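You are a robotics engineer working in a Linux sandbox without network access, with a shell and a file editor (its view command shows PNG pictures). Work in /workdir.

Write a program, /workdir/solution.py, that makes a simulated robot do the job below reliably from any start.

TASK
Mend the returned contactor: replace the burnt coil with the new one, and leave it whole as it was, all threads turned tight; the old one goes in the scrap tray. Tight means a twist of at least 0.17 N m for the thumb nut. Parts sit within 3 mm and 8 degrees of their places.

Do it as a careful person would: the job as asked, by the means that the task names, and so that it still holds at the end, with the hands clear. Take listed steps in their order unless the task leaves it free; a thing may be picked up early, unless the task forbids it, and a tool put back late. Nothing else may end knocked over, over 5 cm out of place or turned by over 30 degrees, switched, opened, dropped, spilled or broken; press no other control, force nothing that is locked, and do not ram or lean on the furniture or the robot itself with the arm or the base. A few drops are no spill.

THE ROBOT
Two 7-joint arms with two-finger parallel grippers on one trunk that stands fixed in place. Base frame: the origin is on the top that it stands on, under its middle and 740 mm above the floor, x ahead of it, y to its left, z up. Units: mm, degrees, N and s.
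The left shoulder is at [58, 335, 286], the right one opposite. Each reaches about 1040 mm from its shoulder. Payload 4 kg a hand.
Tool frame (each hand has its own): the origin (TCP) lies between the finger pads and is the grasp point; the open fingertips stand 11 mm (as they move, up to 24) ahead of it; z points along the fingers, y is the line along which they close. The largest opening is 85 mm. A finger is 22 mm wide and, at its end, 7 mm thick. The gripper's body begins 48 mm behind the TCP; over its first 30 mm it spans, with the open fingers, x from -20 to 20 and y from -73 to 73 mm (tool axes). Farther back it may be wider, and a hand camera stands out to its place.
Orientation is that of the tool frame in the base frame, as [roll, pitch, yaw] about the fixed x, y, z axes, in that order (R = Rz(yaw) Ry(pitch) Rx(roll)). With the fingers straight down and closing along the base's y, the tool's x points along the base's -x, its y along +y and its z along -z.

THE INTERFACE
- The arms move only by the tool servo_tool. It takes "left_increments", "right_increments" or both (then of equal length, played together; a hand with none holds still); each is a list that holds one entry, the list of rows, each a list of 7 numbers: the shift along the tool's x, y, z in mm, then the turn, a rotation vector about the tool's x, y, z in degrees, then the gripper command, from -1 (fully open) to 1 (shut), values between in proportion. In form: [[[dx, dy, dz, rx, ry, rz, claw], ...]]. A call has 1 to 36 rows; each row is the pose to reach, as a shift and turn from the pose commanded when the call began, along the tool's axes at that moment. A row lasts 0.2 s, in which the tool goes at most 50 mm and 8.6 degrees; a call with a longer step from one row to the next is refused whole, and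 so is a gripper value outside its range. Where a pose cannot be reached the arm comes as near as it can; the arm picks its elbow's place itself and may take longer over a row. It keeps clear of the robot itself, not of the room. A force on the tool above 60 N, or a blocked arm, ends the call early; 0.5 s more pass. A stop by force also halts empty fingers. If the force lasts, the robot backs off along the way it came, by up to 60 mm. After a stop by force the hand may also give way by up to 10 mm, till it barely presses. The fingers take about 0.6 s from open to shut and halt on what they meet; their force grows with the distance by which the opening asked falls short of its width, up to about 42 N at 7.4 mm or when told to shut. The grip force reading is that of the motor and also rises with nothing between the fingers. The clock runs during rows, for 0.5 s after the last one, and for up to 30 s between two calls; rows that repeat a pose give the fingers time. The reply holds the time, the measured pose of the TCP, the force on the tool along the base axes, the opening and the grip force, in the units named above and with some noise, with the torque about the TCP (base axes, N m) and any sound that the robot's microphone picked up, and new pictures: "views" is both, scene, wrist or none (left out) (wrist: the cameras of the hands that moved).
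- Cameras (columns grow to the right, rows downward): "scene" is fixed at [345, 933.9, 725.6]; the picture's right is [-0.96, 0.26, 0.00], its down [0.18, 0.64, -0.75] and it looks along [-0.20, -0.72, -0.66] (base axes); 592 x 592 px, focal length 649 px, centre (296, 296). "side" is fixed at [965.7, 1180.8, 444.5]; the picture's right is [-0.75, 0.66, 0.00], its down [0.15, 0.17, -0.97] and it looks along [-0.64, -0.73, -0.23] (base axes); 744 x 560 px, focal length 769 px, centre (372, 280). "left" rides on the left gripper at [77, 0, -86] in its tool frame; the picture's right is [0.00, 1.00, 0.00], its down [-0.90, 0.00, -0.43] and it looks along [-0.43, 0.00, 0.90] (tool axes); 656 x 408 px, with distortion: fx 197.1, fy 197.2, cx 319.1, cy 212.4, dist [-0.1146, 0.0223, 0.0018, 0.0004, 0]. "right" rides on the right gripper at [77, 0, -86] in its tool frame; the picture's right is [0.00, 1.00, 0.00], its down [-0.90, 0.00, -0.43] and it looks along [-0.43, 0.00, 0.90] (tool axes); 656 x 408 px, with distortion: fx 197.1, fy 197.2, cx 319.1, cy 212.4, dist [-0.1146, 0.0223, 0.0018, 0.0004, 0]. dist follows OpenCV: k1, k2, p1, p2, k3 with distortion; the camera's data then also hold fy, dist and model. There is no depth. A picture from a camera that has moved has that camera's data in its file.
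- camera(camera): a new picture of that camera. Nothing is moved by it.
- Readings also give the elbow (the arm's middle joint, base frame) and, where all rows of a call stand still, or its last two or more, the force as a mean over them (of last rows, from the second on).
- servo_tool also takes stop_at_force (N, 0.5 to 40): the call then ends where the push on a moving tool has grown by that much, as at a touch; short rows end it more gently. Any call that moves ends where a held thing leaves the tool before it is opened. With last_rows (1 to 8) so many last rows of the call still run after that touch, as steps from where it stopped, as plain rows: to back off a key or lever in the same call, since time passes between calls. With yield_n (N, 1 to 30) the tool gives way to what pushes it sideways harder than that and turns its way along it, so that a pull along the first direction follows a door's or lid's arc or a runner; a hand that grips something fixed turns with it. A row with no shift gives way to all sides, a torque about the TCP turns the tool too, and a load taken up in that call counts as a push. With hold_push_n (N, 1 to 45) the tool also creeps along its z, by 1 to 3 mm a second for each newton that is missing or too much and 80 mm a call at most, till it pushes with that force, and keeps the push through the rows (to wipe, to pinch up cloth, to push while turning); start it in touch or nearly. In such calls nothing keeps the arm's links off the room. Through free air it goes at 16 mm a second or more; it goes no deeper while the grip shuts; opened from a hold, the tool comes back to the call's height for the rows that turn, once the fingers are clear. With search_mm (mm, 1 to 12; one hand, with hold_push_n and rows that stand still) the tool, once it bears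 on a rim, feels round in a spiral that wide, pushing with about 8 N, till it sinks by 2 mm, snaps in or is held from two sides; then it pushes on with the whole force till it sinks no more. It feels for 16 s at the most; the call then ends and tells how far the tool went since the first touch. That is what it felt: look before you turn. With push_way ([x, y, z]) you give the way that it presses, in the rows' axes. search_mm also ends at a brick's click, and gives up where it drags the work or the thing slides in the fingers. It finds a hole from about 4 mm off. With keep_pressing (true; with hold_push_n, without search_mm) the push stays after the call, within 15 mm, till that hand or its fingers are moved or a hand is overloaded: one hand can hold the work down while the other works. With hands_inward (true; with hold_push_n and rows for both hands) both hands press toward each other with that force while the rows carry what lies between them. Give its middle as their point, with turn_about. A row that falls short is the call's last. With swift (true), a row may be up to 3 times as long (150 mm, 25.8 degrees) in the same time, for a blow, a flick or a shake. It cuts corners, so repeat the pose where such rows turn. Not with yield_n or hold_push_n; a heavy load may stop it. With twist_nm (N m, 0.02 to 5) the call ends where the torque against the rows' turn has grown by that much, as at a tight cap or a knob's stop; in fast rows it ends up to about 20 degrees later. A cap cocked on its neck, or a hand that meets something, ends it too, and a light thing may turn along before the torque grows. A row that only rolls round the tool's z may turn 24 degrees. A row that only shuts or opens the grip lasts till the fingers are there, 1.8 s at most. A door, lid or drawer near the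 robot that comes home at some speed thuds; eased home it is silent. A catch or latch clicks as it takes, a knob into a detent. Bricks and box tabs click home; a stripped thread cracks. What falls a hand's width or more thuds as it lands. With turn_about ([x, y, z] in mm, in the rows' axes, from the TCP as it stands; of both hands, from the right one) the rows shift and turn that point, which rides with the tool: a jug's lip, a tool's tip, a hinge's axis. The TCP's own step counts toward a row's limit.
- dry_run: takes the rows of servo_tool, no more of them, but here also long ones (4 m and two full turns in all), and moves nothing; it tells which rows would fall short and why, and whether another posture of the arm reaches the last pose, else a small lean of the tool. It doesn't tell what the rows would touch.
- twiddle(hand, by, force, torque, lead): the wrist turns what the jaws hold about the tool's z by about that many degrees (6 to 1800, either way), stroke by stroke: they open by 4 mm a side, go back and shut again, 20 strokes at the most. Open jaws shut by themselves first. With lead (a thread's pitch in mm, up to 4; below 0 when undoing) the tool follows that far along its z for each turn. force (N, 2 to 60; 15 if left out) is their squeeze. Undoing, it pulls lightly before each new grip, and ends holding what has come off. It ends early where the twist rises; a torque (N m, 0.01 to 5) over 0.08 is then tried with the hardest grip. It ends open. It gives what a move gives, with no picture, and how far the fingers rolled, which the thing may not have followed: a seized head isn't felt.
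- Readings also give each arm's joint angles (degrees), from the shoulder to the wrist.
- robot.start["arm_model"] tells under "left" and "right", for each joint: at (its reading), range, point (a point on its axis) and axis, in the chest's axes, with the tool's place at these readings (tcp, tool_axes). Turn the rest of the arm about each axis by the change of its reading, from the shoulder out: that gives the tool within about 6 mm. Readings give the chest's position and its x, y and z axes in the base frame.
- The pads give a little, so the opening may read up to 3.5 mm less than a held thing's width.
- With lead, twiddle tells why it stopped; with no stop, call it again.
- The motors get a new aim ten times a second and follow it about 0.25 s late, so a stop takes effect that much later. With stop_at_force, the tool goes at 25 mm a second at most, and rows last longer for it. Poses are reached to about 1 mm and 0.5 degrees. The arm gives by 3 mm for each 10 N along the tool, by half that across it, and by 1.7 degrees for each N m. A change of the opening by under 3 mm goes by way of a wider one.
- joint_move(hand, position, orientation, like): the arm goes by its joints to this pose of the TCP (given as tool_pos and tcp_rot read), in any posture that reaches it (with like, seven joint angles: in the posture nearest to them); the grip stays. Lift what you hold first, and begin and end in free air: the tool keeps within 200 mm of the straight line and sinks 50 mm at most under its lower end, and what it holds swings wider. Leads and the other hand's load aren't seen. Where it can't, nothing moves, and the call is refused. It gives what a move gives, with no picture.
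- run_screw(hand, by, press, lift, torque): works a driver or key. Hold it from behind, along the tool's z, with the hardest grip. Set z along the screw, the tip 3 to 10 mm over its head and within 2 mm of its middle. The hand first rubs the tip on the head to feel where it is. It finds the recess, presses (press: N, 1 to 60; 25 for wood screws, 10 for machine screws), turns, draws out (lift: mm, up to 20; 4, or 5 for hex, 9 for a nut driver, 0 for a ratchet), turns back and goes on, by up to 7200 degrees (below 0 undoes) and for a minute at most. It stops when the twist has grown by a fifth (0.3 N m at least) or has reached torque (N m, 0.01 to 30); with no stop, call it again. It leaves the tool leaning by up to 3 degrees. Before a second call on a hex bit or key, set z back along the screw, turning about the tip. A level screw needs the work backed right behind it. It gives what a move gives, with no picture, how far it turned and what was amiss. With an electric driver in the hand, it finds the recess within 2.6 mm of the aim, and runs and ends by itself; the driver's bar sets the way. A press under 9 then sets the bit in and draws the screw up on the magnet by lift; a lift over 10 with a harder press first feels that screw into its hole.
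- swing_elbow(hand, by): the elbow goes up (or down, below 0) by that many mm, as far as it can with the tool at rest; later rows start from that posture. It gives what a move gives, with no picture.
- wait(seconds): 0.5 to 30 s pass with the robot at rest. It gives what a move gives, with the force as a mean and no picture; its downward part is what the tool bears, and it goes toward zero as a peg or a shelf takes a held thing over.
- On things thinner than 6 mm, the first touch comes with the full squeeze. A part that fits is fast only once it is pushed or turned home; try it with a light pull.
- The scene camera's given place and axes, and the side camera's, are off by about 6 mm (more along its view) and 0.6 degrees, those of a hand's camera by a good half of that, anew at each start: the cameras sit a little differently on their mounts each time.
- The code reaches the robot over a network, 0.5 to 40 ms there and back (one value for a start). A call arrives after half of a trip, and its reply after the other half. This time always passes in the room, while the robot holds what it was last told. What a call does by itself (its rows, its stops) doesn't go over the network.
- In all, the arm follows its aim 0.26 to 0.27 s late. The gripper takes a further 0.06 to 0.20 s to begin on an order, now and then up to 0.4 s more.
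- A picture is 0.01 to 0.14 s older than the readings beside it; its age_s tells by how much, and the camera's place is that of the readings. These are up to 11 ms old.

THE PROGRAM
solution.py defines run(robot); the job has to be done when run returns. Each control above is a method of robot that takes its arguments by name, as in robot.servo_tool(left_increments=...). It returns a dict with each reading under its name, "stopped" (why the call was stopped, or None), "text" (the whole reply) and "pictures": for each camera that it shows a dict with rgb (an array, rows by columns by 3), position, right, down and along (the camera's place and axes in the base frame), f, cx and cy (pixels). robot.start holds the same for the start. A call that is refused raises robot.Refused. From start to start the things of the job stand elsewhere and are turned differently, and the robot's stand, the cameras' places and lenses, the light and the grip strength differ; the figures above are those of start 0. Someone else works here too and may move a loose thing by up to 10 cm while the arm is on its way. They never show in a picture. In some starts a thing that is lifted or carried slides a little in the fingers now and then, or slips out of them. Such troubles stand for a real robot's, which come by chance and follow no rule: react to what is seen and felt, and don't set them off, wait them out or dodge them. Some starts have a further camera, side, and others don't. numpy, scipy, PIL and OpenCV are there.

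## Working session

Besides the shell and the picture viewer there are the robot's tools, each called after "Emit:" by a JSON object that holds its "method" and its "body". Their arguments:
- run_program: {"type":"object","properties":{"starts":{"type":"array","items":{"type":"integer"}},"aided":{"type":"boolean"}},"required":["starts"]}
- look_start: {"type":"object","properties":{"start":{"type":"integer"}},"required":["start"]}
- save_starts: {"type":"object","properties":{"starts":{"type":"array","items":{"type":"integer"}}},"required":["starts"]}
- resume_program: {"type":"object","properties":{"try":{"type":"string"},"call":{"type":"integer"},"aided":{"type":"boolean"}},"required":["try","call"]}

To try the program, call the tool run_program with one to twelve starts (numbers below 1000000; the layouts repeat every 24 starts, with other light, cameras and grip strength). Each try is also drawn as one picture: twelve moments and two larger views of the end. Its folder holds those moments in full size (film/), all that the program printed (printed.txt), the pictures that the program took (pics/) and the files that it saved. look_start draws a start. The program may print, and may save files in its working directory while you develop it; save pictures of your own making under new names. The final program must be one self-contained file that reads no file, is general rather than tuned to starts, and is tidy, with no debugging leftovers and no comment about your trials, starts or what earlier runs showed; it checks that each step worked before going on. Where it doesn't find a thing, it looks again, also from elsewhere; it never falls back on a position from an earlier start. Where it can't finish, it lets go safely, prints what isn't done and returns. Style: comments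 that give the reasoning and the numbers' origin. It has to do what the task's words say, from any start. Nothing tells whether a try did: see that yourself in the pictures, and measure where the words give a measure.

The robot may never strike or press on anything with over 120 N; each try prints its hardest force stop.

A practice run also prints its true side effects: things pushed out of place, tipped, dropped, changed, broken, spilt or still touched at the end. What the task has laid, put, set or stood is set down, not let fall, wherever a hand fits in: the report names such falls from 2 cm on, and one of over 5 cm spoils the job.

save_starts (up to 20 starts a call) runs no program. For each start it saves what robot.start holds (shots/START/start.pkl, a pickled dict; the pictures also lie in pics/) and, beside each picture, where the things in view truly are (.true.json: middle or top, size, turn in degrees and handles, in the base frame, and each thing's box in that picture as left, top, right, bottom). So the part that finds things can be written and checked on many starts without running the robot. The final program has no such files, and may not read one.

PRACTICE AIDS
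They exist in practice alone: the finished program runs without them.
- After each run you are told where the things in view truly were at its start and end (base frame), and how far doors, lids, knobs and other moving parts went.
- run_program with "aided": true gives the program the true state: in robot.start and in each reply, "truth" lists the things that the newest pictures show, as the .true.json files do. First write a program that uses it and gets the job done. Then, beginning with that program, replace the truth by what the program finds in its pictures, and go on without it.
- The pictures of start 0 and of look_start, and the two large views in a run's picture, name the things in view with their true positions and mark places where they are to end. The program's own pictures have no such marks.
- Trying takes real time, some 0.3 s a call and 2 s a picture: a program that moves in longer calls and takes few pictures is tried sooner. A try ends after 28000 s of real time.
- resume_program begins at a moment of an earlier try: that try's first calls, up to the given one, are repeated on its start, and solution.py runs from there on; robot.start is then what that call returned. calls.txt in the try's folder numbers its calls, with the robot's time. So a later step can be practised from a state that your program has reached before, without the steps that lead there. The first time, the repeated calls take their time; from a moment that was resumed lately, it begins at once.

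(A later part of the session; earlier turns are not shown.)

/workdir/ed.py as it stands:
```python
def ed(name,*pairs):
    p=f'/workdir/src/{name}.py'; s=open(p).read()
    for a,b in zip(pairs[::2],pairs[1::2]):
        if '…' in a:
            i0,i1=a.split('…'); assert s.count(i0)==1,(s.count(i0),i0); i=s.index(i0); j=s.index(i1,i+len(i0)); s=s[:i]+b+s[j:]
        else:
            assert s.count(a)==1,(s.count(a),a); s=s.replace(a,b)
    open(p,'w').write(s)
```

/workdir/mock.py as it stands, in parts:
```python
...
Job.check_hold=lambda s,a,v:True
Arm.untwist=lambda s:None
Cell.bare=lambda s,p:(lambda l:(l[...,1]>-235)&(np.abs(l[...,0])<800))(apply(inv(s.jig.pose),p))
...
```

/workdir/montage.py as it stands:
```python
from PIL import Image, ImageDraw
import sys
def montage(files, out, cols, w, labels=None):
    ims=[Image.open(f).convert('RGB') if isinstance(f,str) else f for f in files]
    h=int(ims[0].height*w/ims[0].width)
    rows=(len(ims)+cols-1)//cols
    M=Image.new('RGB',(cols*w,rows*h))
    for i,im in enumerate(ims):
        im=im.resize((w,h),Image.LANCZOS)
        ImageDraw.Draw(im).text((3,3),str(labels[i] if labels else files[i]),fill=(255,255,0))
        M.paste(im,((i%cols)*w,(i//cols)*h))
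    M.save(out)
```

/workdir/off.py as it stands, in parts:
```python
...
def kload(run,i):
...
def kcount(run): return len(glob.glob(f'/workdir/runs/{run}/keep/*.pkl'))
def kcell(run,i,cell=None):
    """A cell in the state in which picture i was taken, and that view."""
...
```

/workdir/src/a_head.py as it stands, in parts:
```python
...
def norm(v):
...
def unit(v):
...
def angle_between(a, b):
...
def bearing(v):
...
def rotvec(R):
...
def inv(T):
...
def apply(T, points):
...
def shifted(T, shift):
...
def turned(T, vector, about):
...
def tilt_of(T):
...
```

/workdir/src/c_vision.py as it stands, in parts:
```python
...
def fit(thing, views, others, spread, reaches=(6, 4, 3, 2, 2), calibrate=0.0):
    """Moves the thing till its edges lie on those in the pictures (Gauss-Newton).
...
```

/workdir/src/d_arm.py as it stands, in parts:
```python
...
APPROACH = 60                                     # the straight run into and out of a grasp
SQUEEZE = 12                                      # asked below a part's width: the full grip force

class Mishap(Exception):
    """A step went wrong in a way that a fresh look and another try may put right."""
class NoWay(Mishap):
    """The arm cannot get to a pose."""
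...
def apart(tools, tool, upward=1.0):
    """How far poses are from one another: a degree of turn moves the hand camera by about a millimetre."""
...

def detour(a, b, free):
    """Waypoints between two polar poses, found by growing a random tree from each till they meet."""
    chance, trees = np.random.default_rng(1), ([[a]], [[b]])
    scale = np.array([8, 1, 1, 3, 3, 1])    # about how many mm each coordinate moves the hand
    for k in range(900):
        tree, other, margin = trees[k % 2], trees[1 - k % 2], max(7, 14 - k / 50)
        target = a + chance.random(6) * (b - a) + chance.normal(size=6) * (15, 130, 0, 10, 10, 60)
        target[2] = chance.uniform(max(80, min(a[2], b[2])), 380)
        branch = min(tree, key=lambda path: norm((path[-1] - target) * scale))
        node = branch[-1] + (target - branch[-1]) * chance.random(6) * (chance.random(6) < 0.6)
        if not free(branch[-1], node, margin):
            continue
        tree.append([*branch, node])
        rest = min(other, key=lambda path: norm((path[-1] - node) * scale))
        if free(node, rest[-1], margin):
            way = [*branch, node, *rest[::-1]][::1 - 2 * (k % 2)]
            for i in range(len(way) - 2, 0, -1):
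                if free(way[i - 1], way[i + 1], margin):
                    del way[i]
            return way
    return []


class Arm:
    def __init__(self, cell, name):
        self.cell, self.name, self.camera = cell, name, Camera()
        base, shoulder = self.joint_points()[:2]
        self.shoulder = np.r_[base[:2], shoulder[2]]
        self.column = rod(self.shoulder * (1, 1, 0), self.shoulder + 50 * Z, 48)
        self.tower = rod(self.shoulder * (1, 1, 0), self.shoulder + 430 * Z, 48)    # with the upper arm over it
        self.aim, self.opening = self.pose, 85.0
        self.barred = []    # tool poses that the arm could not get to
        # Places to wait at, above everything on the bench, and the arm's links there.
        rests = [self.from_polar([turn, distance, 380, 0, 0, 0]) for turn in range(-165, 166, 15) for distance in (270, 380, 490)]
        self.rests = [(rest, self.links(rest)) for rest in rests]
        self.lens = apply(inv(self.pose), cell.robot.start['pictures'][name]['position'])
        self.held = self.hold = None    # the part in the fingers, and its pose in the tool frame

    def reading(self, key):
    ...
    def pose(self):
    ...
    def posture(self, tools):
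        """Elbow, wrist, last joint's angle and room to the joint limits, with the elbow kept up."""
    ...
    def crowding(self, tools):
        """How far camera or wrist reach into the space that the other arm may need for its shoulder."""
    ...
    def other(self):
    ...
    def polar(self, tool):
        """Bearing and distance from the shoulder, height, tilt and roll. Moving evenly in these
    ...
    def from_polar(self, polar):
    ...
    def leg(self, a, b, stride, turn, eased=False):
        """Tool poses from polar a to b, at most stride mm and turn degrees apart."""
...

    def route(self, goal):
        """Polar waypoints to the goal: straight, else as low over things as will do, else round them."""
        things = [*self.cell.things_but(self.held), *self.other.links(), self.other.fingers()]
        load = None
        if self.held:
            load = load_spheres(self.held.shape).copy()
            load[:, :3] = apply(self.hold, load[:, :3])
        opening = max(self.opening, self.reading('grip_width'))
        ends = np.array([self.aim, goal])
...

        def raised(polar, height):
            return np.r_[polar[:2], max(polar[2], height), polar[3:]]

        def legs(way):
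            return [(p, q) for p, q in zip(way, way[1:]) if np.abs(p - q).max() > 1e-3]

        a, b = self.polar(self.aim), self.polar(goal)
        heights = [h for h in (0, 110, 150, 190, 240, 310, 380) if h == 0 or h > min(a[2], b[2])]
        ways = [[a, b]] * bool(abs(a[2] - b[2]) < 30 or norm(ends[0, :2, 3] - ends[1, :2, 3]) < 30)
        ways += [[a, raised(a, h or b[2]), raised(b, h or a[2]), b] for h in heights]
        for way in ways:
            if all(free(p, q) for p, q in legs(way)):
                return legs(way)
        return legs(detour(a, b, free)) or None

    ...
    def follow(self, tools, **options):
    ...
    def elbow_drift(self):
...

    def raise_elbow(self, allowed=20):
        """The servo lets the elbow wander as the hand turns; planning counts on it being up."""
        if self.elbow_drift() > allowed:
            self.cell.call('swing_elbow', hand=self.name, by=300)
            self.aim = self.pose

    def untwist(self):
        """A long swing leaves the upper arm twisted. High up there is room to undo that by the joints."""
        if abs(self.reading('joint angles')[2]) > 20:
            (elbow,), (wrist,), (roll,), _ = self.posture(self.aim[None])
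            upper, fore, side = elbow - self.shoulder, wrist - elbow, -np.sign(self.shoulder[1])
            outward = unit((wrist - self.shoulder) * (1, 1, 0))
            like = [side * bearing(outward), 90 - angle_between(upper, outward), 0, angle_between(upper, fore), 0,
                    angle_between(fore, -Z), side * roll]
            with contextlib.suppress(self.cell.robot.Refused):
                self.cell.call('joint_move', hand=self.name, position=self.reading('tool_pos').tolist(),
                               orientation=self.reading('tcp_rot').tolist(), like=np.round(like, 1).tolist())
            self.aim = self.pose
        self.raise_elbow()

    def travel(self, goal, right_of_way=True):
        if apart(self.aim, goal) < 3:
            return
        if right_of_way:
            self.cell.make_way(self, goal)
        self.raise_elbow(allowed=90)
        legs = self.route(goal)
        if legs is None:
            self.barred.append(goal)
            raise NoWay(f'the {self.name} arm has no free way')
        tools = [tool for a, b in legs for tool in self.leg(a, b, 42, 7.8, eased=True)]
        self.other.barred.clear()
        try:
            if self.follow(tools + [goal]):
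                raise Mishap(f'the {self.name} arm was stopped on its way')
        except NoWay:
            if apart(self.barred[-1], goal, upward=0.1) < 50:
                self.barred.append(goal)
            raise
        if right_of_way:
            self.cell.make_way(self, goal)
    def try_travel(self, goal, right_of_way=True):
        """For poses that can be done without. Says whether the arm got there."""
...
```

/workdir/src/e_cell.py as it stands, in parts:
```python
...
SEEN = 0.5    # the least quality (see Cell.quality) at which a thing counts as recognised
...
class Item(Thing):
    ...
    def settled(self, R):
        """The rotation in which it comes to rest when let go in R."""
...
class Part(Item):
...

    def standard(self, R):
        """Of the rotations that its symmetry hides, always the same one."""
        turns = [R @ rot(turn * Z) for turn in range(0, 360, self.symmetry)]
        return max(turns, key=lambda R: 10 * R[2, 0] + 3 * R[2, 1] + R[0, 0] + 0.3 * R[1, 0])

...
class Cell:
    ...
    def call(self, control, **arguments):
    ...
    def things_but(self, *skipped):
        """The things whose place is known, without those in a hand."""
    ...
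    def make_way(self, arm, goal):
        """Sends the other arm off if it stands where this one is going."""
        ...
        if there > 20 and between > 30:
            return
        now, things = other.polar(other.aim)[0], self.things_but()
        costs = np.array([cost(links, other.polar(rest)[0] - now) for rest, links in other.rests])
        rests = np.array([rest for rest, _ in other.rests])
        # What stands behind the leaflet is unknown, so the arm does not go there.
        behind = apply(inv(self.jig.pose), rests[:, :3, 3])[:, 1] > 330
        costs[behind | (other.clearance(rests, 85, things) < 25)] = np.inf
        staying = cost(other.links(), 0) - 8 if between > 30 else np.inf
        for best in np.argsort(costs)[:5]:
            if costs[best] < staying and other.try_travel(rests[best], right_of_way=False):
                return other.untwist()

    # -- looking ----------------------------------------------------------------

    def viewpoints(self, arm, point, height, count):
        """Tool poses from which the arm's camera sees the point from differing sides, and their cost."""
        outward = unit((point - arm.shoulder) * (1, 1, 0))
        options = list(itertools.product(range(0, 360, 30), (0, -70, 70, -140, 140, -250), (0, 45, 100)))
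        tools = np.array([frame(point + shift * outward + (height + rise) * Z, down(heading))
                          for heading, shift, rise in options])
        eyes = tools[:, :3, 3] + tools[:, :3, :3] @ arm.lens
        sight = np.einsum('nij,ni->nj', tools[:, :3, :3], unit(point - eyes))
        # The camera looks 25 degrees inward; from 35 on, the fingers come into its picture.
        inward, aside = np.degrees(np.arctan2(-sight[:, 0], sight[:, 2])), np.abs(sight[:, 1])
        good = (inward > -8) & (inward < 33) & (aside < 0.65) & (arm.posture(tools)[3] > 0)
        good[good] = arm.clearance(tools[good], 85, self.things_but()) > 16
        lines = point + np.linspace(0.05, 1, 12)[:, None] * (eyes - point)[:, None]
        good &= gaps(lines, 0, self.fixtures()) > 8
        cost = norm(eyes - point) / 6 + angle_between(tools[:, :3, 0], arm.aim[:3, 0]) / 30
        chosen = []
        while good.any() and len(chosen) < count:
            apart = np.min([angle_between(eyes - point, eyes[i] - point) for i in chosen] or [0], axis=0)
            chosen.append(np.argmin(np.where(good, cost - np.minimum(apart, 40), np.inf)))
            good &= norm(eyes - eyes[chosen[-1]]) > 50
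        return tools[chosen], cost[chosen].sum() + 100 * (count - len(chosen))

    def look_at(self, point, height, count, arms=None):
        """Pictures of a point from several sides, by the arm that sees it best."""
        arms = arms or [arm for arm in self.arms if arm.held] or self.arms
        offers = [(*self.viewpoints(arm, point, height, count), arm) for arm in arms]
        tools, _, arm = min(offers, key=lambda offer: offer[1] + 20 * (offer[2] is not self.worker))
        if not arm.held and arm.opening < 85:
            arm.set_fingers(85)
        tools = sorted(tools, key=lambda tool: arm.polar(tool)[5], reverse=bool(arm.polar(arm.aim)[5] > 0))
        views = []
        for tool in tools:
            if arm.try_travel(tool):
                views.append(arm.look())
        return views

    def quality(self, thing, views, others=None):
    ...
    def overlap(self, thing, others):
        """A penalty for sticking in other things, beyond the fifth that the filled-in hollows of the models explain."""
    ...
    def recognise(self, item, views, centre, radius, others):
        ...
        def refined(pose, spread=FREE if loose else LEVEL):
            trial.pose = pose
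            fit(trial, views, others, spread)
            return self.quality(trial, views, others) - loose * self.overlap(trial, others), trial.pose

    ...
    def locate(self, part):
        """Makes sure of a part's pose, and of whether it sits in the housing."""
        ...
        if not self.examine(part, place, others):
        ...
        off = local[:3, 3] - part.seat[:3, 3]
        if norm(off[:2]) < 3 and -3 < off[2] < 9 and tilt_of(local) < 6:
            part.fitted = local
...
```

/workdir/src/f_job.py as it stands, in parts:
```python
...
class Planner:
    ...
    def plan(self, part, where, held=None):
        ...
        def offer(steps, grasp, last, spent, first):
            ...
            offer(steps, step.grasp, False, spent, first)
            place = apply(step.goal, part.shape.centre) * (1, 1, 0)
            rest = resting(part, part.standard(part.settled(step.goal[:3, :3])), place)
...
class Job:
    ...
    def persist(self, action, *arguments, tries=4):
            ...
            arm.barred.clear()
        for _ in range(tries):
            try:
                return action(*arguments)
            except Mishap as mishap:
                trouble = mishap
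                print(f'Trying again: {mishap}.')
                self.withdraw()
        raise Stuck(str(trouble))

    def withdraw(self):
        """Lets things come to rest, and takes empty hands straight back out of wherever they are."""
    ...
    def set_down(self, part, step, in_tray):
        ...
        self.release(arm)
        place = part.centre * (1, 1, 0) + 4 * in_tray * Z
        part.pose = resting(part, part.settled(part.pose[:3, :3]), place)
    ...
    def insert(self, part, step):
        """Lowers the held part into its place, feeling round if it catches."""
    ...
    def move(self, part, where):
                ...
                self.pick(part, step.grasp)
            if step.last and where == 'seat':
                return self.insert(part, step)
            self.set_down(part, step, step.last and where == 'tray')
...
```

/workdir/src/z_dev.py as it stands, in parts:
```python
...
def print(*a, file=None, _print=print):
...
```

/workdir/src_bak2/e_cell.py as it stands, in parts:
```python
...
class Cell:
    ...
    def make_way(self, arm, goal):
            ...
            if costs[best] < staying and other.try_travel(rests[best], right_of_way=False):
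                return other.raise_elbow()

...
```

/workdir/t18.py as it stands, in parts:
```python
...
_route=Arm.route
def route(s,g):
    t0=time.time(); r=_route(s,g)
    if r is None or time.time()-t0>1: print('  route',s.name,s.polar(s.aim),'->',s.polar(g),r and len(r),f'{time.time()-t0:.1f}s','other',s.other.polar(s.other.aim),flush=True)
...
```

```bash
cd /workdir; cat > /tmp/a.py <<'E'
from off import *
for run in ('027_start5','027_start7','027_start18','027_start10'):
    c=None; last={}
    for i in range(4,kcount(run)):
        s=kload(run,i)
        if c is None: c,_=kcell(run,i)
        c.reply.update(s['reply'])
        for a in c.arms:
            q=a.reading('joint angles').round().astype(int)
            if a.elbow_drift()>170 and norm(q-last.get(a.name,0))>40: last[a.name]=q; print(run,i,round(s['reply']['t']),a.name,q,'elbow',a.reading('elbow').round(),'nominal',a.posture(a.pose[None])[0][0].round(),'polar',a.polar(a.pose).round(),s['tag'][-28:])
E
python3 /tmp/a.py | cut -c1-230; ./lg.sh 027_start7 2 0 900 170 | grep -E '#[0-9]+ (l|r|joint|swing)' | awk '{match($0,/el[0-9]+/); e=substr($0,RSTART+2,RLENGTH-2)+0; if (e>150 && p<=150 || /swing/) {print prev; print $0}; p=e; prev=$0}' | cut -c1-160 | head -40
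```

```text
027_start5 22 194 left [ 51  54 -75  93  54  76  63] elbow [279.  73. 538.] nominal [ 60. 115. 648.] polar [ -90.  471.  158.   -0.    0. -108.] unscrew:thumb nut/lift:
027_start5 69 681 left [-42 -60  43 136  37  95  40] elbow [-214.   95.  499.] nominal [146. 301. 697.] polar [ 161.  177.  220.   -0.   -0. -131.] search:new coil/look_at:
027_start5 70 694 right [ 65  56 -61  90  53  66  72] elbow [212. -21. 524.] nominal [ 25. -63. 609.] polar [ 97. 505.  91.  -0.  -0. 113.] examine:new coil/look_at:
027_start5 71 704 right [  69   51  -51   91   44   60 -133] elbow [186. -32. 552.] nominal [ 26. -63. 609.] polar [ 97. 505.  91.   0.  -0. -97.] examine:new coil/look_at:
027_start5 72 723 right [ 49  83 -98  95  68  92  65] elbow [344. -23. 341.] nominal [ 76. -64. 612.] polar [ 95. 441.  88.  13.   7. 116.] e:new coil/close_in:new coil
027_start7 28 197 left [-63  30 -78 127  37  53  67] elbow [146. 513. 655.] nominal [130. 336. 701.] polar [   5.  281.  158.   -0.   -0. -110.] unscrew:thumb nut/lift:
027_start7 98 839 left [ 45  48  97 120 -50  75  19] elbow [293. 117. 565.] nominal [163. 353. 693.] polar [ 12. 336. 169.  -0.  -0.  41.] umb nut/check_seat:thumb nut
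027_start18 50 532 left [  10  -44 -106  128  -39   60   60] elbow [-230.  396.  588.] nominal [-71. 233. 674.] polar [-142.  229.   97.    2.   15.   -7.] rnt coil/close_in:burnt coil
027_start18 53 555 left [-140   82 -111  136   54   98  -90] elbow [-267.  584.  348.] nominal [ 50. 460. 686.] polar [ 97. 179. 101.   2.  15.  -7.] rnt coil/set_down:burnt coil
027_start18 89 898 right [ 66  53 -63  77  46  77  28] elbow [206. -33. 545.] nominal [ 37. -74. 619.] polar [ 95. 540. 171.   0.  -0.  61.] umb nut/check_seat:thumb nut
027_start10 93 850 right [ 43  51 -72  91  51  76  -4] elbow [ 308. -115.  553.] nominal [  95. -122.  650.] polar [ 80. 477. 170.  -0.  -0.  38.] umb nut/check_seat:thumb nut
027_start10 103 992 right [ 51  57 -69  75  52  81 -60] elbow [287. -65. 524.] nominal [ 99. -70. 615.] polar [ 82. 545. 170.  -0.   0. -25.] umb nut/check_seat:thumb nut
 111.2 24c #50 l12 [-0.1 0.4 59.6 0.1 0.1 0.1] f5 -> [339.5 353.8 129.1] [2.7] F [0.1 -0.5 1.1] T 0.03 w 38.7 0.0 q [6 131 35 5] el2 
 113.4 25c #54 l6 [0. 0. 0. 0. 0. 108.] -> [340.6 354.5 129.4] [-179.7 0.1 -105.1] F [-0.2 -0.7 1.3] T 0.02 w 38.7 0.0 q [-74 130 49 60] el200 
 197.4 25c #70 l1 [-0.2 -0.2 -1.9] -> [339.9 354.9 158.] [-105.4] F [-0.2 0.1 -0.7] T 0.0 w 24.0 31.9 q [-78 127 53 67] el183 
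 200.3 25c #72 swing l n=0 {'by': 300} -> [339.7 354.6 157.9] [-105.4] F [1.4 0.5 -1.2] T -0.01 w 24.0 31.0 q [-24 128 42 103] el34 SHORT 
 222.1 25c #84 l13 [0.1 -0.4 60.5] f5 -> [388.7 402. 129.9] [15.1] F [0.2 -0.1 0.] T -0.04 w 38.7 0.1 q [-1 122 39 -3] el7 
 224.3 26c #88 l6 [0. 0. 0. 0. 0. 108.] -> [389.4 401.8 129.9] [-179.7 0.1 -93.1] F [-0.8 -0.4 0.6] T 0.01 w 38.7 0.1 q [-81 120 64 47] el270 
 308.4 26c #104 l1 [0. -0.1 -0.3] -> [388.6 402.2 156.2] [-179.8 0.3 -92.9] F [-0.2 -0.5 0.5] T -0.05 w 24.1 31.6 q [-84 118 66 50] el267 
 311.0 26c #106 swing l n=0 {'by': 300} -> [389.4 402.1 156.2] [-179.8 0.3 -92.8] F [0.1 0. -1.] T 0.03 w 24.1 31.8 q [-36 119 46 88] el71 SHORT 
 324.2 26c #115 l2 [0. 0. 0.] -> [420.5 236. 87.8] [-122.9] F [0.5 -0.3 0.1] T -0.02 w 79.0 0.1 q [-36 117 39 78] el108 
 325.7 26c #116 swing l n=0 {'by': 300} -> [420.4 236. 87.8] [-122.9] F [0.1 0.4 0.2] T 0.03 w 79.0 0.1 q [-16 118 35 95] el47 SHORT 
 365.2 29c #136 l2 [0. 0. 0.] -> [292.8 -32.7 97.] [179.7 0.5 165.4] F [-0.3 -0.1 0.9] T -0.01 w 67.3 0.0 q [-34 106 46 111] el104 
 366.7 29c #137 swing l n=0 {'by': 300} -> [292.8 -32.7 97.1] [179.7 0.6 165.4] F [0.3 -0.2 0.8] T -0.02 w 67.3 0.0 q [-13 106 42 127] el41 SHORT 
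 550.6 37c #249 l6 [-0.1 0. -55.] -> [294.4 -32.1 91.9] [-14.5] F [-0.1 0. -1.7] T 0.01 w 56.3 32.2 q [-32 106 44 -67] el100 
 552.3 37c #251 swing l n=0 {'by': 300} -> [294.2 -32.3 91.7] [-14.5] F [-0.2 -0.3 -1.7] T 0.01 w 56.3 32.3 q [-11 106 41 -51] el38 SHORT 
 678.3 40c #304 l21 [0. 0. 0.6] {'twist_nm': 0.2} -> [340.6 353.8 130.6] [111.4] F [0.1 0.7 0.1] T 0.03 w 35.2 0.1 q [73 132 45 -64] el150 
 687.3 40c #305 l34 [0. 0. 0.5] {'twist_nm': 0.12} -> [340.8 354.1 130.1] [111.4] F [0.1 0.1 -0.4] T 0.02 w 34.6 0.1 q [99 132 69 -38] el314 
 708.6 41c #326 l2 [0. 0. 0.] -> [340.2 355.4 169.] [8.6] F [-0.7 -0.1 0.2] T 0.02 w 46.4 0.0 q [84 129 52 34] el148 
 710.3 41c #327 swing l n=0 {'by': 300} -> [340.3 355.3 169.1] [8.6] F [0.1 0.7 0.] T 0.0 w 46.4 0.0 q [60 129 46 15] el64 SHORT 
 751.1 43c #354 l12 [-0.2 0. 59.9 0. 0. -0.1] f5 -> [388.8 402.6 135.5] [15.1] F [0. 0.3 -0.4] T 0.01 w 38.8 0.1 q [54 122 46 28] el113 
 753.4 43c #358 l6 [0. 0. 0. 0. 0. -108.] -> [389.8 402.9 135.8] [123.4] F [-0.7 -0.1 -0.7] T -0.04 w 39.3 0.1 q [95 123 74 -46] el317 
 839.2 43c #386 l4 [0.1 0. -40.] -> [388.7 402.2 169.4] [53.5] F [0.1 0.2 0.5] T 0.0 w 39.1 0.1 q [97 120 75 19] el298 
 844.0 43c #389 swing l n=0 {'by': 300} -> [388.6 402.5 169.4] [53.5] F [0. 0.6 -0.3] T 0.0 w 39.1 0.1 q [45 120 49 -22] el69 SHORT 
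```

```bash
cd /workdir; ./lg.sh 027_start10 2 0 200 170 | grep -E '#[0-9]+ (l|r|joint|swing)|route|PRINT|> (look|exam|surv|find)' | cut -c1-160 | sed -n '8,30p;60,84p'; echo; ./lg.sh 027_start2 2 218 250 170 | grep -E '#[0-9]+ (l|r|joint|swing)|route|PRINT' | cut -c1-160
```

```text
 23.7 1c #11 r19 [0. 0. 0. 0. -0. 110.] -> [313.4 -60.7 370.] [46.8] F [-0.4 -0.3 -0.9] T 0.03 w 85.0 0.0 q [8 87 86 2] el4 
 28.1 1c #13 r19 [0. 0. 0. -0. 0. 110.] -> [313. -60.6 369.8] [-63.4] F [-0.3 0.4 0.1] T -0.03 w 85.0 0.2 q [19 87 86 -107] el11 
 28.1 3c > find_surroundings()
 38.8 8c #15 l23 [-252.8 37.6 -10. 0. -0. -140.7] -> [431.2 586.9 378.1] [-179.2 -0.1 -1.] F [0.4 -1. -0.6] T -0.03 w 85.2 0.0 q [-94 69 103 71] el197 SHORT 
 39.6 8c #16 swing l n=0 {'by': 300} -> [431.3 586.6 378.] [-179.2 -0.1 -1.1] F [0.2 -0.2 -0.4] T 0.0 w 85.2 0.1 q [-94 69 103 71] el197 SHORT 
 40.5 8c #17 swing l n=0 {'by': 300} -> [431.3 586.6 378.] [-179.2 -0.1 -1.1] F [-0.4 -0.2 0.4] T -0.01 w 85.2 0.2 q [-94 69 103 71] el197 SHORT 
 41.2 8c #18 l18 [-129.6 -165.2 0.1 -0.7 -0.5 -61.1] -> [434.1 588.6 378.5] [-178.8 -0.3 -1.1] F [0.1 0.6 -0.3] T -0.02 w 85.2 0.0 q [-85 69 107 76] el227 SHORT
 42.2 8c #19 swing l n=0 {'by': 300} -> [434.3 588.3 378.8] [-178.8 -0.3 -1.1] F [-0.9 0.8 0.5] T 0.01 w 85.2 0.1 q [-90 69 105 73] el208 SHORT 
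 43.1 8c #20 swing l n=0 {'by': 300} -> [434.3 588.2 378.6] [-178.8 -0.3 -1.1] F [-0.4 0.2 -0.7] T 0.02 w 85.2 0.1 q [-90 69 105 73] el211 SHORT 
 46.3 8c #21 l21 [-185.7 -67.3 -1. -0.9 -0.9 -61.1] -> [272.8 623.8 380.6] [-178.8 -0.5 15.2] F [0.4 0.6 -0.3] T 0.01 w 85.2 0.1 q [-87 85 94 71] el172 SHORT 
 47.1 8c #22 swing l n=0 {'by': 300} -> [272.8 623.7 380.5] [-178.8 -0.5 15.2] F [0. 0.6 -0.4] T 0.01 w 85.2 0.0 q [-87 85 94 71] el175 SHORT 
 48.0 8c #23 swing l n=0 {'by': 300} -> [272.9 623.7 380.5] [-178.8 -0.5 15.2] F [-0.2 1. 0.4] T 0.02 w 85.2 0.1 q [-87 85 94 71] el175 SHORT 
 48.7 8c #24 l22 [-281.3 -152.4 1.2 -0.6 -1.3 -89.8] -> [274.3 624.9 381.7] [-178.4 -1. 15.2] F [-0.3 0.3 0.] T -0.01 w 85.2 0.1 q [-83 85 95 74] el194 SHORT 
 49.8 8c #25 swing l n=0 {'by': 300} -> [274.4 624.3 381.3] [-178.2 -0.7 15.2] F [-0.8 0.2 0.8] T -0.02 w 85.2 0.1 q [-91 85 92 67] el154 SHORT 
 50.6 8c #26 swing l n=0 {'by': 300} -> [274.5 624.3 381.3] [-178.2 -0.7 15.2] F [-0.1 0.7 0.4] T -0.01 w 85.2 0.0 q [-91 85 92 67] el154 SHORT 
 51.4 8c #27 l16 [-282.6 -262.1 6.1 -0.9 -2. -89.8] -> [273. 625.9 381.8] [-178.1 -0.7 15.7] F [-0.4 0.2 0.3] T 0.01 w 85.2 0.1 q [-86 85 94 71] el179 SHORT 
 52.3 8c #28 swing l n=0 {'by': 300} -> [273.4 625.6 381.8] [-178.2 -0.7 15.7] F [0. 0.5 -0.8] T 0.03 w 85.2 0.1 q [-88 85 93 69] el171 SHORT 
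 56.3 9c #29 r17 [-288.6 47.8 38. -0. 0. -3.2] -> [140.3 176.2 331.8] [-60.] F [0.8 0.5 0.1] T -0.04 w 85.0 0.1 q [12 65 88 -137] el16 
 57.2 9c #30 swing l n=0 {'by': 300} -> [273.4 625.6 381.8] [-178.2 -0.7 15.7] F [0.5 -0.7 0.7] T 0.01 w 85.2 0.1 q [-88 85 93 69] el171 SHORT 
 58.0 9c #31 l10 [65.1 -115.2 6.2 -1.4 -1.4 -44.3] -> [274.6 626.7 381.5] [-178.1 -0.7 16.5] F [-0.1 -0.9 0.5] T -0.01 w 85.2 0.0 q [-87 85 94 70] el178 SHORT 
 58.9 9c #32 swing l n=0 {'by': 300} -> [274.1 626.5 381.3] [-178.2 -0.7 16.4] F [0.1 0.5 0.] T 0.0 w 85.2 0.0 q [-89 85 93 68] el164 SHORT 
 59.7 9c #33 swing l n=0 {'by': 300} -> [274.1 626.6 381.4] [-178.2 -0.7 16.4] F [0.2 0. 1.] T -0.02 w 85.2 0.1 q [-89 85 93 68] el164 SHORT 
 60.5 9c #34 l8 [140.9 -10.3 3.4 -1.6 -1.1 -28.6] -> [277.1 628. 381.4] [-177.9 -1.2 16.9] F [0.5 -0.1 0.] T -0.03 w 85.2 0.1 q [-91 85 92 66] el161 SHORT 
 85.5 9c #65 swing l n=0 {'by': 300} -> [269.5 640.4 386.3] [-176.3 -2.5 23.] F [0.6 0.6 0.1] T -0.03 w 85.2 0.0 q [-89 85 90 61] el163 SHORT 
 86.3 9c #66 l8 [139.6 21.1 11.1 -3.2 -3.2 -21.9] -> [269.5 640.4 386.3] [-176.3 -2.4 23.] F [-1. 0.8 0.1] T 0.0 w 85.2 0.1 q [-89 85 90 61] el163 SHORT 
 87.1 9c #67 swing l n=0 {'by': 300} -> [269.5 640.4 386.3] [-176.3 -2.4 23.] F [-0.3 0.4 0.3] T -0.02 w 85.2 0.0 q [-89 85 90 61] el163 SHORT 
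 87.9 9c #68 swing l n=0 {'by': 300} -> [269.5 640.4 386.3] [-176.3 -2.4 23.] F [0.2 -0.2 -0.4] T -0.02 w 85.2 0.0 q [-89 85 90 61] el163 SHORT 
 88.9 9c #69 l10 [-11.1 -24.4 7.4 -2.8 -3.5 -36.9] -> [269.2 641.5 386.7] [-176.1 -2.9 24.] F [0.1 0.3 -0.1] T 0.0 w 85.2 0.1 q [-89 85 90 60] el159 SHORT 
 89.7 9c #70 swing l n=0 {'by': 300} -> [269.3 641.4 386.8] [-176.1 -2.9 24.] F [-0.3 -0.1 -0.5] T 0.01 w 85.2 0.2 q [-89 85 90 60] el159 SHORT 
 90.5 9c #71 swing l n=0 {'by': 300} -> [269.3 641.4 386.8] [-176.1 -2.9 24.] F [-0.3 -0.1 0.5] T -0.03 w 85.2 0.0 q [-89 85 90 60] el159 SHORT 
 91.3 9c #72 l16 [-258.6 -176. 5.7 -1.2 -5.2 -80.8] -> [268. 642.8 387.6] [-176.1 -2.9 24.5] F [0.6 -0.2 1.4] T -0.02 w 85.2 0.1 q [-89 85 90 60] el159 SHORT 
 92.1 9c #73 swing l n=0 {'by': 300} -> [267.9 642.8 387.5] [-176.1 -2.9 24.5] F [-0.6 0. 0.2] T -0.01 w 85.2 0.0 q [-89 85 90 60] el159 SHORT 
 93.0 9c #74 swing l n=0 {'by': 300} -> [267.9 642.8 387.6] [-176.1 -2.9 24.5] F [0.2 0. -0.4] T 0.0 w 85.2 0.1 q [-89 85 90 60] el159 SHORT 
 93.7 9c #75 l16 [-238.3 -284.5 14.9 -1.2 -5.1 -80.3] -> [267.8 644.8 388.8] [-175.5 -3.3 25.] F [-0.4 -0.5 0.5] T 0.03 w 85.2 0.1 q [-88 85 90 60] el160 SHORT 
 94.5 9c #76 swing l n=0 {'by': 300} -> [267.8 644.8 388.8] [-175.5 -3.2 25.] F [-0.4 0.1 0.2] T 0.0 w 85.2 0.0 q [-88 85 90 60] el160 SHORT 
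 101.1 9c #77 r29 [62.5 -48.5 -3. 4.6 16.8 -147.3] -> [217.6 158.2 334.3] [168.7 -6.5 94.1] F [-0.9 -1.2 0.9] T -0.02 w 85.0 0.0 q [-15 77 74 9] el32 
 104.8 9c #78 r16 [21.9 -75. -9.9 13.6 -0.6 -56.3] -> [139.9 174.9 331.6] [149.9] F [-0.6 0.6 -0.3] T 0.01 w 85.0 0.1 q [-29 64 88 58] el65 
 105.8 9c #79 swing l n=0 {'by': 300} -> [267.8 644.8 388.8] [-175.5 -3.2 25.] F [-0.4 -0.2 -0.9] T 0.05 w 85.2 0.0 q [-88 85 90 60] el160 SHORT 
 106.5 10c #80 l10 [79.2 -82.3 19.8 -3.4 -4.5 -34.8] -> [268.3 645.6 388.6] [-175.5 -3.2 25.5] F [-0.2 0.8 -0.1] T -0.02 w 85.2 0.1 q [-88 85 90 59] el166 SHORT
 107.3 10c #81 swing l n=0 {'by': 300} -> [268.4 645.5 388.6] [-175.5 -3.2 25.5] F [0. -0.2 -0.2] T 0.0 w 85.2 0.0 q [-88 85 90 59] el166 SHORT 
 108.2 10c #82 swing l n=0 {'by': 300} -> [268.4 645.5 388.6] [-175.5 -3.2 25.5] F [0.3 -0.1 0.] T -0.02 w 85.2 0.0 q [-88 85 90 59] el163 SHORT 
 108.9 10c #83 l8 [137.1 32.7 13.8 -3.9 -3.9 -19.4] -> [271.5 645.7 389.4] [-175.5 -3.2 26.] F [0.1 0. 0.1] T 0.03 w 85.2 0.1 q [-92 85 89 56] el150 SHORT 
 109.8 10c #84 swing l n=0 {'by': 300} -> [271.5 645.8 389.3] [-175.5 -3.2 26.] F [0.3 -0.5 -0.2] T 0.0 w 85.2 0.0 q [-92 85 89 56] el150 SHORT 
 110.6 10c #85 swing l n=0 {'by': 300} -> [271.5 645.8 389.3] [-175.5 -3.2 26.] F [0.7 0.6 -0.5] T -0.01 w 85.2 0.0 q [-92 85 89 56] el150 SHORT 
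 111.5 10c #86 l10 [-14.1 -20.6 10.2 -3.4 -4.4 -33.8] -> [271.4 646.5 389.8] [-175.4 -3.6 27.6] F [0.4 -0.1 -0.1] T -0.03 w 85.2 0.1 q [-89 85 89 56] el160 SHOR
 112.4 10c #87 swing l n=0 {'by': 300} -> [271.2 646.5 389.4] [-175.4 -3.6 27.6] F [0.8 0.5 -0.9] T -0.02 w 85.2 0.1 q [-89 85 89 56] el160 SHORT 
 113.2 10c #88 swing l n=0 {'by': 300} -> [271.2 646.5 389.4] [-175.4 -3.6 27.6] F [0.7 0. 0.2] T 0.0 w 85.2 0.0 q [-89 85 89 56] el160 SHORT 
 114.0 10c #89 l16 [-251.2 -188.1 8.7 -1.4 -6.1 -77.2] -> [269.1 648.2 390.5] [-175.3 -4.1 28.1] F [0.3 0.5 0.] T -0.02 w 85.2 0.1 q [-89 85 89 56] el159 SHORT 

 224.2 20c #73 r25 [141. -353.9 -244.4 -0. 0. -90.] -> [59. -819.2 379.8] [-90.2] F [0.5 -0.1 -0.7] T 0.04 w 85.3 0.0 q [37 62 96 12] el60 
 226.6 20c #74 joint r n=0 {'position': [59.0, -819.2, 379.8], 'orientation': [-179.9, 0.0, -90.2], 'like': [-90.0, 24.8, 0.0, 61.3, 0.0, 93.9, 0.0]} -> [58.7 -
 229.9 20c #75 l14 [122.4 -76.3 -100.9 -0. 0.2 -5.6] -> [59.8 -209.7 189.5] [179.7 -0.1 168.2] F [0.6 -0.5 -1.7] T 0.0 w 39.2 0.0 q [-20 76 68 92] el58 
 231.0 21c #77 l1 [0.4 -0.2 -0. 0. 0. -0.2] -> [59.9 -209.7 189.4] [179.7 -0.1 168.7] F [0. 0.5 -0.8] T 0.0 w 39.2 0.0 q [-20 76 68 92] el58 
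 233.0 21c #78 l12 [0.1 0. 60. 0.1 -0. 0.1] f5 -> [59.9 -209.4 156.6] [179.7 -0.1 168.7] F [-0.8 0. -1.] T 0.0 w 39.2 0.2 q [-20 79 63 91] el58 SHORT 
 234.3 21c #79 swing l n=0 {'by': 300} -> [59.7 -209.5 157.1] [168.7] F [-0.5 -1. -0.4] T 0.0 w 39.2 0.2 q [-5 79 62 99] el20 SHORT 
 234.3 21c PRINT Trying again: the left arm fell short of a pose.
 237.7 21c #81 l4 [-0. -0. -30.] -> [59.7 -209.1 187.5] [168.7] F [0.5 0.5 -0.9] T 0.02 w 39.2 0.0 q [-6 77 67 99] el19 
 239.0 21c #82 l4 [0. 0. -30.] -> [60.8 -210. 217.9] [168.7] F [0.4 0.3 1.6] T 0.0 w 39.2 0.1 q [-6 73 72 99] el21 
 244.6 21c #83 l24 [-7.8 31.2 17.9 0.3 0.4 -143.] -> [74.1 -181. 201.1] [179.7 -0.3 -48.5] F [0. -0.3 -0.7] T 0.04 w 39.2 0.0 q [29 84 67 -26] el64 
 247.3 21c #84 l11 [12. 29.6 10.1 0.1 -0. -66.6] -> [60. -208.9 189.6] [18.3] F [0. 0.5 -0.6] T 0.0 w 39.2 0.1 q [43 78 72 -87] el107 
 248.4 21c #86 l1 [0.3 -0.4 -0.] -> [59.3 -209.3 189.7] [18.3] F [-0.6 -0.2 0.5] T -0.01 w 39.2 0.1 q [43 78 71 -87] el107 
```

```bash
cd /workdir; ./lg.sh 027_start2 2 505 668 170 | grep -vE 'route|agree e' | cut -c1-160 | head -60
```

```text
 506.9 27c #196 swing l n=0 {'by': 300} -> [61. -175.9 163.5] [-179.9 -7. -89.9] F [-0.2 -0.2 -1.1] T -0.04 w 44.5 33.9 q [-15 94 49 -9] el45 SHORT 
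 513.2 28c #197 l27 [-331.6 5.5 25.8 -2.8 -23.5 -30.5] -> [55. 150.7 97.4] [179.7 17.3 -59.3] F [-0.4 -0.9 -1.4] T 0.02 w 44.5 33.8 q [-15 138 39 -21] el36 
 513.2 28c #198 picture 46 left
 513.2 28c > check_hold(left, view46)
 513.2 28c . agree burnt coil e=0.57 c=0.56 q=0.85 at [46.6 161.8 66.3] yaw 120.7 tilt 24.2
 513.2 28c . agree burnt coil e=0.57 c=0.56 q=0.85 at [46.6 161.8 66.3] yaw 120.7 tilt 24.2
 513.2 28c < check_hold -> True burnt coil: c=[51.2 157.1 80.4] yaw 120.7 tilt 24.2 | err [-0.6 -0.2 -0.7] dyaw -0.3 true tilt 24 hold [-3.9 1.4 33.8] [-0.2 0.1
 513.2 28c . agree scrap tray e=0.46 c=0.81 q=0.86 at [50.3 156.6 -0.] yaw 65.1
 513.2 28c < confirm -> 0.91 scrap tray: c=[50.3 156.6 15.] yaw 65.1 | err [-0.7 0.6 -0.] dyaw 0.1
 514.1 28c #199 l1 [-0.5 0.8 0.2 -0.1 -0.1 -0.1] -> [54.2 150.5 97.2] [179.7 17.2 -59.4] F [0.5 0.2 -1.] T -0.02 w 44.5 33.7 q [-15 138 38 -21] el37 
 516.7 28c #200 l10 [14.8 -0.1 47.6] f4 -> [53.1 150.1 47.3] [179.7 17.3 -59.4] F [0.1 -0.4 -0.5] T 0.02 w 44.5 34.0 q [-13 140 26 -23] el44 
 518.9 28c #201 l11 [3.4 -0.3 10.4 0. 0.1 -0.] f3 -> [53.6 149.5 41.9] [179.6 17.2 -59.4] F [-0.3 -0.2 0.3] T 0.0 w 44.5 33.9 q [-13 140 25 -22] el44 STOP stopp
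 520.2 28c #202 l2 [0. 0. 0.] -> [53.7 149.5 41.9] [179.6 17.2 -59.4] F [0. 0.1 0.] T -0.03 w 67.2 0.1 q [-13 140 25 -22] el44 
 521.8 28c #203 l5 [0. 0. -60.] -> [63.3 134.7 100.] [179.6 17.2 -59.4] F [0.2 0.4 0.] T -0.01 w 67.2 0.1 q [-15 134 41 -20] el39 
 521.8 28c #204 picture 47 left
 521.8 28c . agree burnt coil e=0.25 c=0.03 q=0.27 at [47.9 155.6 4.1] yaw 123.0
 521.8 28c ! confirm Mishap the burnt coil is not where it was
 521.8 28c < set_down burnt coil: c=[49.8 155.9 19.6] yaw 120.6 | err [-4.2 7.9 -0.4] dyaw 0.6
 521.8 28c > locate(burnt coil)
 521.8 28c > examine(burnt coil, [49.8 155.9 10.], list11)
 530.1 28c #205 l36 [-248.9 284.7 -214.6 13.9 13.1 89.9] -> [-270.1 139. 377.8] [-149.8] F [0.5 0.1 -0.8] T 0.02 w 67.2 0.1 q [-58 82 89 -15] el84 
 533.3 28c #206 joint l n=0 {'position': [-270.1, 139.0, 377.8], 'orientation': [179.8, 0.2, -149.8], 'like': [150.0, 9.1, 0.0, 83.2, 0.0, 87.8, -0.0]} -> [-270
 541.2 29c #207 r36 [-952.7 -143.2 245.7 -0.2 0.2 -80.9] -> [203.7 136.8 139.5] [-9.5] F [0.2 -0.9 0.3] T 0.0 w 85.3 0.0 q [-29 91 56 -100] el85 
 543.8 29c #208 r10 [-157.1 3.4 52.7 0. 0. -9.3] -> [49.3 156.1 84.7] [0.] F [-0.6 0.2 -0.1] T -0.01 w 85.3 0.1 q [-28 95 49 -112] el93 
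 543.8 29c #209 picture 48 right
 575.1 58c #210 swing r n=0 {'by': 300} -> [49.4 156.2 85.1] [0.] F [-0.5 0.2 0.5] T 0.01 w 85.3 0.2 q [-7 96 46 -97] el26 SHORT 
 579.6 58c #211 r20 [0.4 0.3 0.1 0.2 0. -120.] -> [51. 155.4 85.] [119.8] F [-0.4 -0.3 0.6] T 0.0 w 85.3 0.2 q [-38 95 52 0] el126 
 579.6 89c #212 picture 49 right
 638.9 117c #213 swing r n=0 {'by': 300} -> [50.9 155.5 85.2] [119.8] F [0. -0.3 -0.2] T 0.02 w 85.3 0.0 q [-14 96 46 18] el53 SHORT 
 643.4 117c #214 r20 [0.9 -0.8 0.2 0.2 0. -120.2] -> [49.6 155.7 85.8] [179.6 0. -120.1] F [0.4 -1.2 -0.4] T 0.02 w 85.3 0.1 q [-46 95 55 116] el156 
 643.4 117c #215 picture 50 right
 643.4 117c . agree burnt coil e=0.65 c=0.44 q=0.87 at [52.1 147.6 3.7] yaw 119.8 tilt 1.3
 643.4 117c . agree burnt coil e=0.64 c=0.39 q=0.84 at [52.9 147.6 34.9] yaw 119.8 tilt 179.0
 643.4 117c . agree burnt coil e=0.63 c=0.39 q=0.83 at [52.8 147.6 34.7] yaw -60.4 tilt 178.8
 643.4 117c . agree burnt coil e=0.62 c=0.40 q=0.82 at [52.3 147.7 3.7] yaw -60.3 tilt 1.0
 643.4 117c . agree burnt coil e=0.32 c=0.26 q=0.45 at [52.7 147.6 35.] yaw 36.3 tilt 175.7
 643.4 117c . agree burnt coil e=0.31 c=0.26 q=0.44 at [52.2 149.9 32.4] yaw -147.7 tilt 177.4
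 643.4 118c . agree burnt coil e=0.33 c=0.04 q=0.35 at [44.6 158.5 4.3] yaw 120.1 tilt 6.3
 643.4 118c . agree burnt coil e=0.65 c=0.42 q=0.86 at [52.7 147.5 4.] yaw 120.2
 643.4 118c < recognise -> [[52.7 147.5 4.] yaw 120.2, 0.87]
 643.4 118c < examine -> True burnt coil: c=[54. 148.3 19.5] yaw 120.2 | err [-0. 0.3 -0.5] dyaw 0.2 [89.6c]
 643.4 118c < locate burnt coil: c=[54. 148.3 19.5] yaw 120.2 | err [-0. 0.3 -0.5] dyaw 0.2 [89.6c]
 643.4 118c < move burnt coil: c=[54. 148.3 19.5] yaw 120.2 | err [-0. 0.3 -0.5] dyaw 0.2 [91.8c]
 643.4 118c > move(new coil, seat)
 643.4 119c = plan(new coil, seat, None) -> Step(Grasp(left at [0. -11.1 29.] y=[-1. -0. -0.] z=[0. 0.6 -0.8] w=36.0 o=58) -> [219.7 -275.2 0.1] yaw 150.3 last=
 643.4 119c > close_in(new coil, Grasp(left at [0. -11.1 29.] y=[-1. -0. -0.] z=[0. 0.6 -0.8] w=36.0 o=58))
 647.4 119c #216 l2 [0. 0. 0.] -> [-270.6 138.8 377.3] [179.8 0.4 -149.6] F [-0.8 0.3 -0.1] T -0.02 w 57.8 0.1 q [-4 83 88 -1] el11 
 649.2 119c #217 swing r n=0 {'by': 300} -> [49.8 156.1 85.8] [179.6 0. -119.7] F [-0.6 -0.2 -0.3] T 0.01 w 85.3 0.1 q [-19 96 47 136] el62 SHORT 
 655.4 119c #218 r24 [86.7 -607.6 -145. -0.1 -0.5 142.6] -> [532.9 -220.2 227.2] [179.6 0. 97.7] F [0.1 1. -0.5] T -0.03 w 85.3 0.0 q [21 86 68 94] el40 
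 660.5 119c #219 r19 [-512.5 -342.2 -119. -0.3 -0.1 142.6] -> [261.3 -773.5 346.3] [-179.8 -0.4 -44.9] F [-0.3 -0.4 -0.2] T 0.06 w 85.3 0.0 q [60 70 93 43] el11
 662.7 119c #220 r8 [-112.7 176.6 -37. -0. -0. 45.] -> [56.9 -818.9 382.8] [-179.7 -0.2 -90.1] F [-0.3 -0.1 0.3] T 0.02 w 85.3 0.0 q [70 63 102 25] el135 
 667.2 119c #221 joint r n=0 {'position': [56.9, -818.9, 382.8], 'orientation': [-179.7, -0.2, -90.1], 'like': [-90.0, 24.8, 0.0, 61.3, 0.0, 93.9, 0.0]} -> [56.
```

```bash
cd /workdir; python3 - <<'E'
from ed import ed
ed('d_arm',
'''    def raise_elbow(self, allowed=20):…    def try_travel(''',
'''    def raise_elbow(self, allowed=20):
        """The servo lets the elbow wander and the upper arm twist as the hand turns; planning counts on neither."""
        if not self.held:
            self.untwist(max(20, allowed / 2))
        if self.elbow_drift() > allowed:
            self.cell.call('swing_elbow', hand=self.name, by=300)
            self.aim = self.pose

    def untwist(self, allowed=20):
        """High up, where the hand may swing about, the arm can go by its joints to the posture of posture()."""
        if self.aim[2, 3] < HIGH - 40 or abs(self.reading('joint angles')[2]) < allowed:
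            return
        (elbow,), (wrist,), (roll,), _ = self.posture(self.aim[None])
        upper, fore, side = elbow - self.shoulder, wrist - elbow, -np.sign(self.shoulder[1])
        outward = unit((wrist - self.shoulder) * (1, 1, 0))
        like = [side * bearing(outward), 90 - angle_between(upper, outward), 0, angle_between(upper, fore), 0,
                angle_between(fore, -Z), side * roll]
        with contextlib.suppress(self.cell.robot.Refused):
            self.cell.call('joint_move', hand=self.name, position=self.reading('tool_pos').tolist(),
                           orientation=self.reading('tcp_rot').tolist(), like=np.round(like, 1).tolist())
        self.aim = self.pose

    def unwind(self):
        """Takes the hand up, if it can get there, and sets the arm's posture right."""
        turn, distance, *_, roll = self.polar(self.aim)
        for goal in (self.from_polar([turn, np.clip(distance, 300, 490), HIGH, 0, 0, np.clip(roll, -90, 90)]),
                     shifted(self.aim, (HIGH - self.aim[2, 3]) * Z)):
            with contextlib.suppress(NoWay):
                if self.aim[2, 3] < HIGH - 40:
                    self.go(goal, patience=250)
        self.untwist()
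        self.raise_elbow()

    def go(self, goal, patience):
        legs = self.route(goal, patience)
        if legs is None:
            self.barred.append(goal)
            raise NoWay(f'the {self.name} arm has no free way')
        tools = [tool for a, b in legs for tool in self.leg(a, b, 42, 7.8, eased=True)]
        self.other.barred.clear()
        try:
            if self.follow(tools + [goal]):
                raise Mishap(f'the {self.name} arm was stopped on its way')
        except NoWay:
            if apart(self.barred[-1], goal, upward=0.1) < 50:
                self.barred.append(goal)
            raise

    def travel(self, goal, right_of_way=True):
        if apart(self.aim, goal) < 3:
            return
        self.raise_elbow(allowed=90)
        if self.elbow_drift() > 130 and not self.held:
            self.unwind()
        if right_of_way:
            self.cell.make_way(self, goal)
        self.go(goal, patience=900 if right_of_way else 250)
        if right_of_way:
            self.cell.make_way(self, goal)

''',
"def route(self, goal):","def route(self, goal, patience):",
"return legs(detour(a, b, free)) or None","return legs(detour(a, b, free, patience)) or None",
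"def detour(a, b, free):","def detour(a, b, free, tries):",
"for k in range(900):","for k in range(tries):",
"max(7, 14 - k / 50)","max(7, 14 - 18 * k / tries)",
"SQUEEZE = 12 ","HIGH = 380                                        # well above everything on the bench\nSQUEEZE = 12 ",
"[turn, distance, 380, 0, 0, 0]","[turn, distance, HIGH, 0, 0, 0]",
"chance.uniform(max(80, min(a[2], b[2])), 380)","chance.uniform(max(80, min(a[2], b[2])), HIGH)",
"240, 310, 380)","240, 310, HIGH)")
ed('e_cell',
"return other.untwist()","return other.raise_elbow()",
"- loose * self.overlap(trial, others), trial.pose","- (self.overlap(trial, others) if loose else 0), trial.pose",
'''        staying = cost(other''','''        costs[(rests[:, 0, 3] < 0) & (np.abs(rests[:, 1, 3]) < 250)] += 100    # behind the stand it gets shut in
        staying = cost(other''',
"for best in np.argsort(costs)[:5]:","for best in np.argsort(costs)[:4]:",
'''    # -- looking -----''','''    def untangle(self):
        """For when the arms keep blocking each other. The second may free the first."""
        for arm in self.arms * 2:
            arm.barred.clear()
            arm.unwind()

    # -- looking -----''',
'''        cost = norm(eyes - point) / 6 + angle_between(tools[:, :3, 0], arm.aim[:3, 0]) / 30
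''','''        # Close to its own column the upper arm tends to flip over.
        cost = (norm(eyes - point) / 6 + angle_between(tools[:, :3, 0], arm.aim[:3, 0]) / 30 + arm.crowding(tools) / 2
                + np.maximum(0, 240 - norm((tools[:, :3, 3] - arm.shoulder)[:, :2])) / 6)
''',
"offer[1] + 20 * (offer[2] is not self.worker))","offer[1] + 60 * (offer[2] is not self.worker))",
'''    def standard(self, R):''','''    def fallen(self, pose):
        """Where it comes to rest when let go with its lowest corner on the ground."""
        corners, R = apply(pose, self.shape.hull), pose[:3, :3]
        return turned(pose, rotvec(self.settled(R) @ R.T), corners[corners[:, 2].argmin()])

    def standard(self, R):''')
ed('f_job',
'''        for _ in range(tries):
            try:
                return action(*arguments)
            except Mishap as mishap:
                trouble = mishap
                print(f'Trying again: {mishap}.')
                self.withdraw()
''','''        blocked = 0
        for _ in range(tries):
            try:
                return action(*arguments)
            except Mishap as mishap:
                trouble = mishap
            print(f'Trying again: {trouble}.')
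            self.withdraw()
            blocked += isinstance(trouble, NoWay)
            if blocked == 2:
                blocked = -1
                with contextlib.suppress(Mishap):
                    self.cell.untangle()
''',
"place = part.centre * (1, 1, 0) + 4 * in_tray * Z","place = apply(part.fallen(part.pose), part.shape.centre) * (1, 1, 0) + 4 * in_tray * Z",
"place = apply(step.goal, part.shape.centre) * (1, 1, 0)","place = apply(part.fallen(step.goal), part.shape.centre) * (1, 1, 0)",
'''        seat, others = part.pose, cell.things_but(part)…            part.sure = False
            raise Mishap(f'the {part.name} does not sit''',
'''        seat, others, scores = part.pose, cell.things_but(part), []
        # One picture fixes a pose only loosely, so it counts as askew only if that fits clearly better.
        for spread, reaches in (((0.7, 0.7, 0.7, 0.7, 0.7, 2), (3, 2, 2)), ((2, 2, 2, 3, 3, 3), (6, 4, 3, 2, 2))):
            part.pose = seat
            fit(part, [view], others, spread, reaches)
            scores.append(cell.quality(part, [view], others))
        off, part.pose = inv(seat) @ part.pose, seat
        if max(scores) < SEEN or scores[1] > scores[0] + 0.08 and (norm(off[:3, 3]) > 3 or tilt_of(off) > 6):
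''',
"        if norm(off[:2]) < 3" if False else "            if step.last and where == 'seat':\n                return self.insert(part, step)","            if step.last and where == 'seat':\n                return self.insert(part, step)")
E
grep -n "part.sure = False" src/f_job.py; sed -i 's/def route(s,g):/def route(s,g,p):/; s/r=_route(s,g)/r=_route(s,g,p)/' t18.py; sed -i 's/Arm.untwist=lambda s:None/Arm.untwist=lambda s,*a:None/' mock.py; grep -n "def check_seat" -A16 src/f_job.py
```

```text
297:            part.sure = False
311:            part.sure = False
448:            part.sure = False
437:    def check_seat(self, part, arm):
438-        cell, view = self.cell, arm.look()
439-        cell.track_contactor([view])
440-        seat, others, scores = part.pose, cell.things_but(part), []
441-        # One picture fixes a pose only loosely, so it counts as askew only if that fits clearly better.
442-        for spread, reaches in (((0.7, 0.7, 0.7, 0.7, 0.7, 2), (3, 2, 2)), ((2, 2, 2, 3, 3, 3), (6, 4, 3, 2, 2))):
443-            part.pose = seat
444-            fit(part, [view], others, spread, reaches)
445-            scores.append(cell.quality(part, [view], others))
446-        off, part.pose = inv(seat) @ part.pose, seat
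447-        if max(scores) < SEEN or scores[1] > scores[0] + 0.08 and (norm(off[:3, 3]) > 3 or tilt_of(off) > 6):
448-            part.sure = False
449-            raise Mishap(f'the {part.name} does not sit right')
450-
451-    def next_step(self, part, where, holder=None):
452-        held = self.grasp._replace(pose=inv(holder.hold)) if holder else None
453-        step = self.planner.plan(part, where, held)
```

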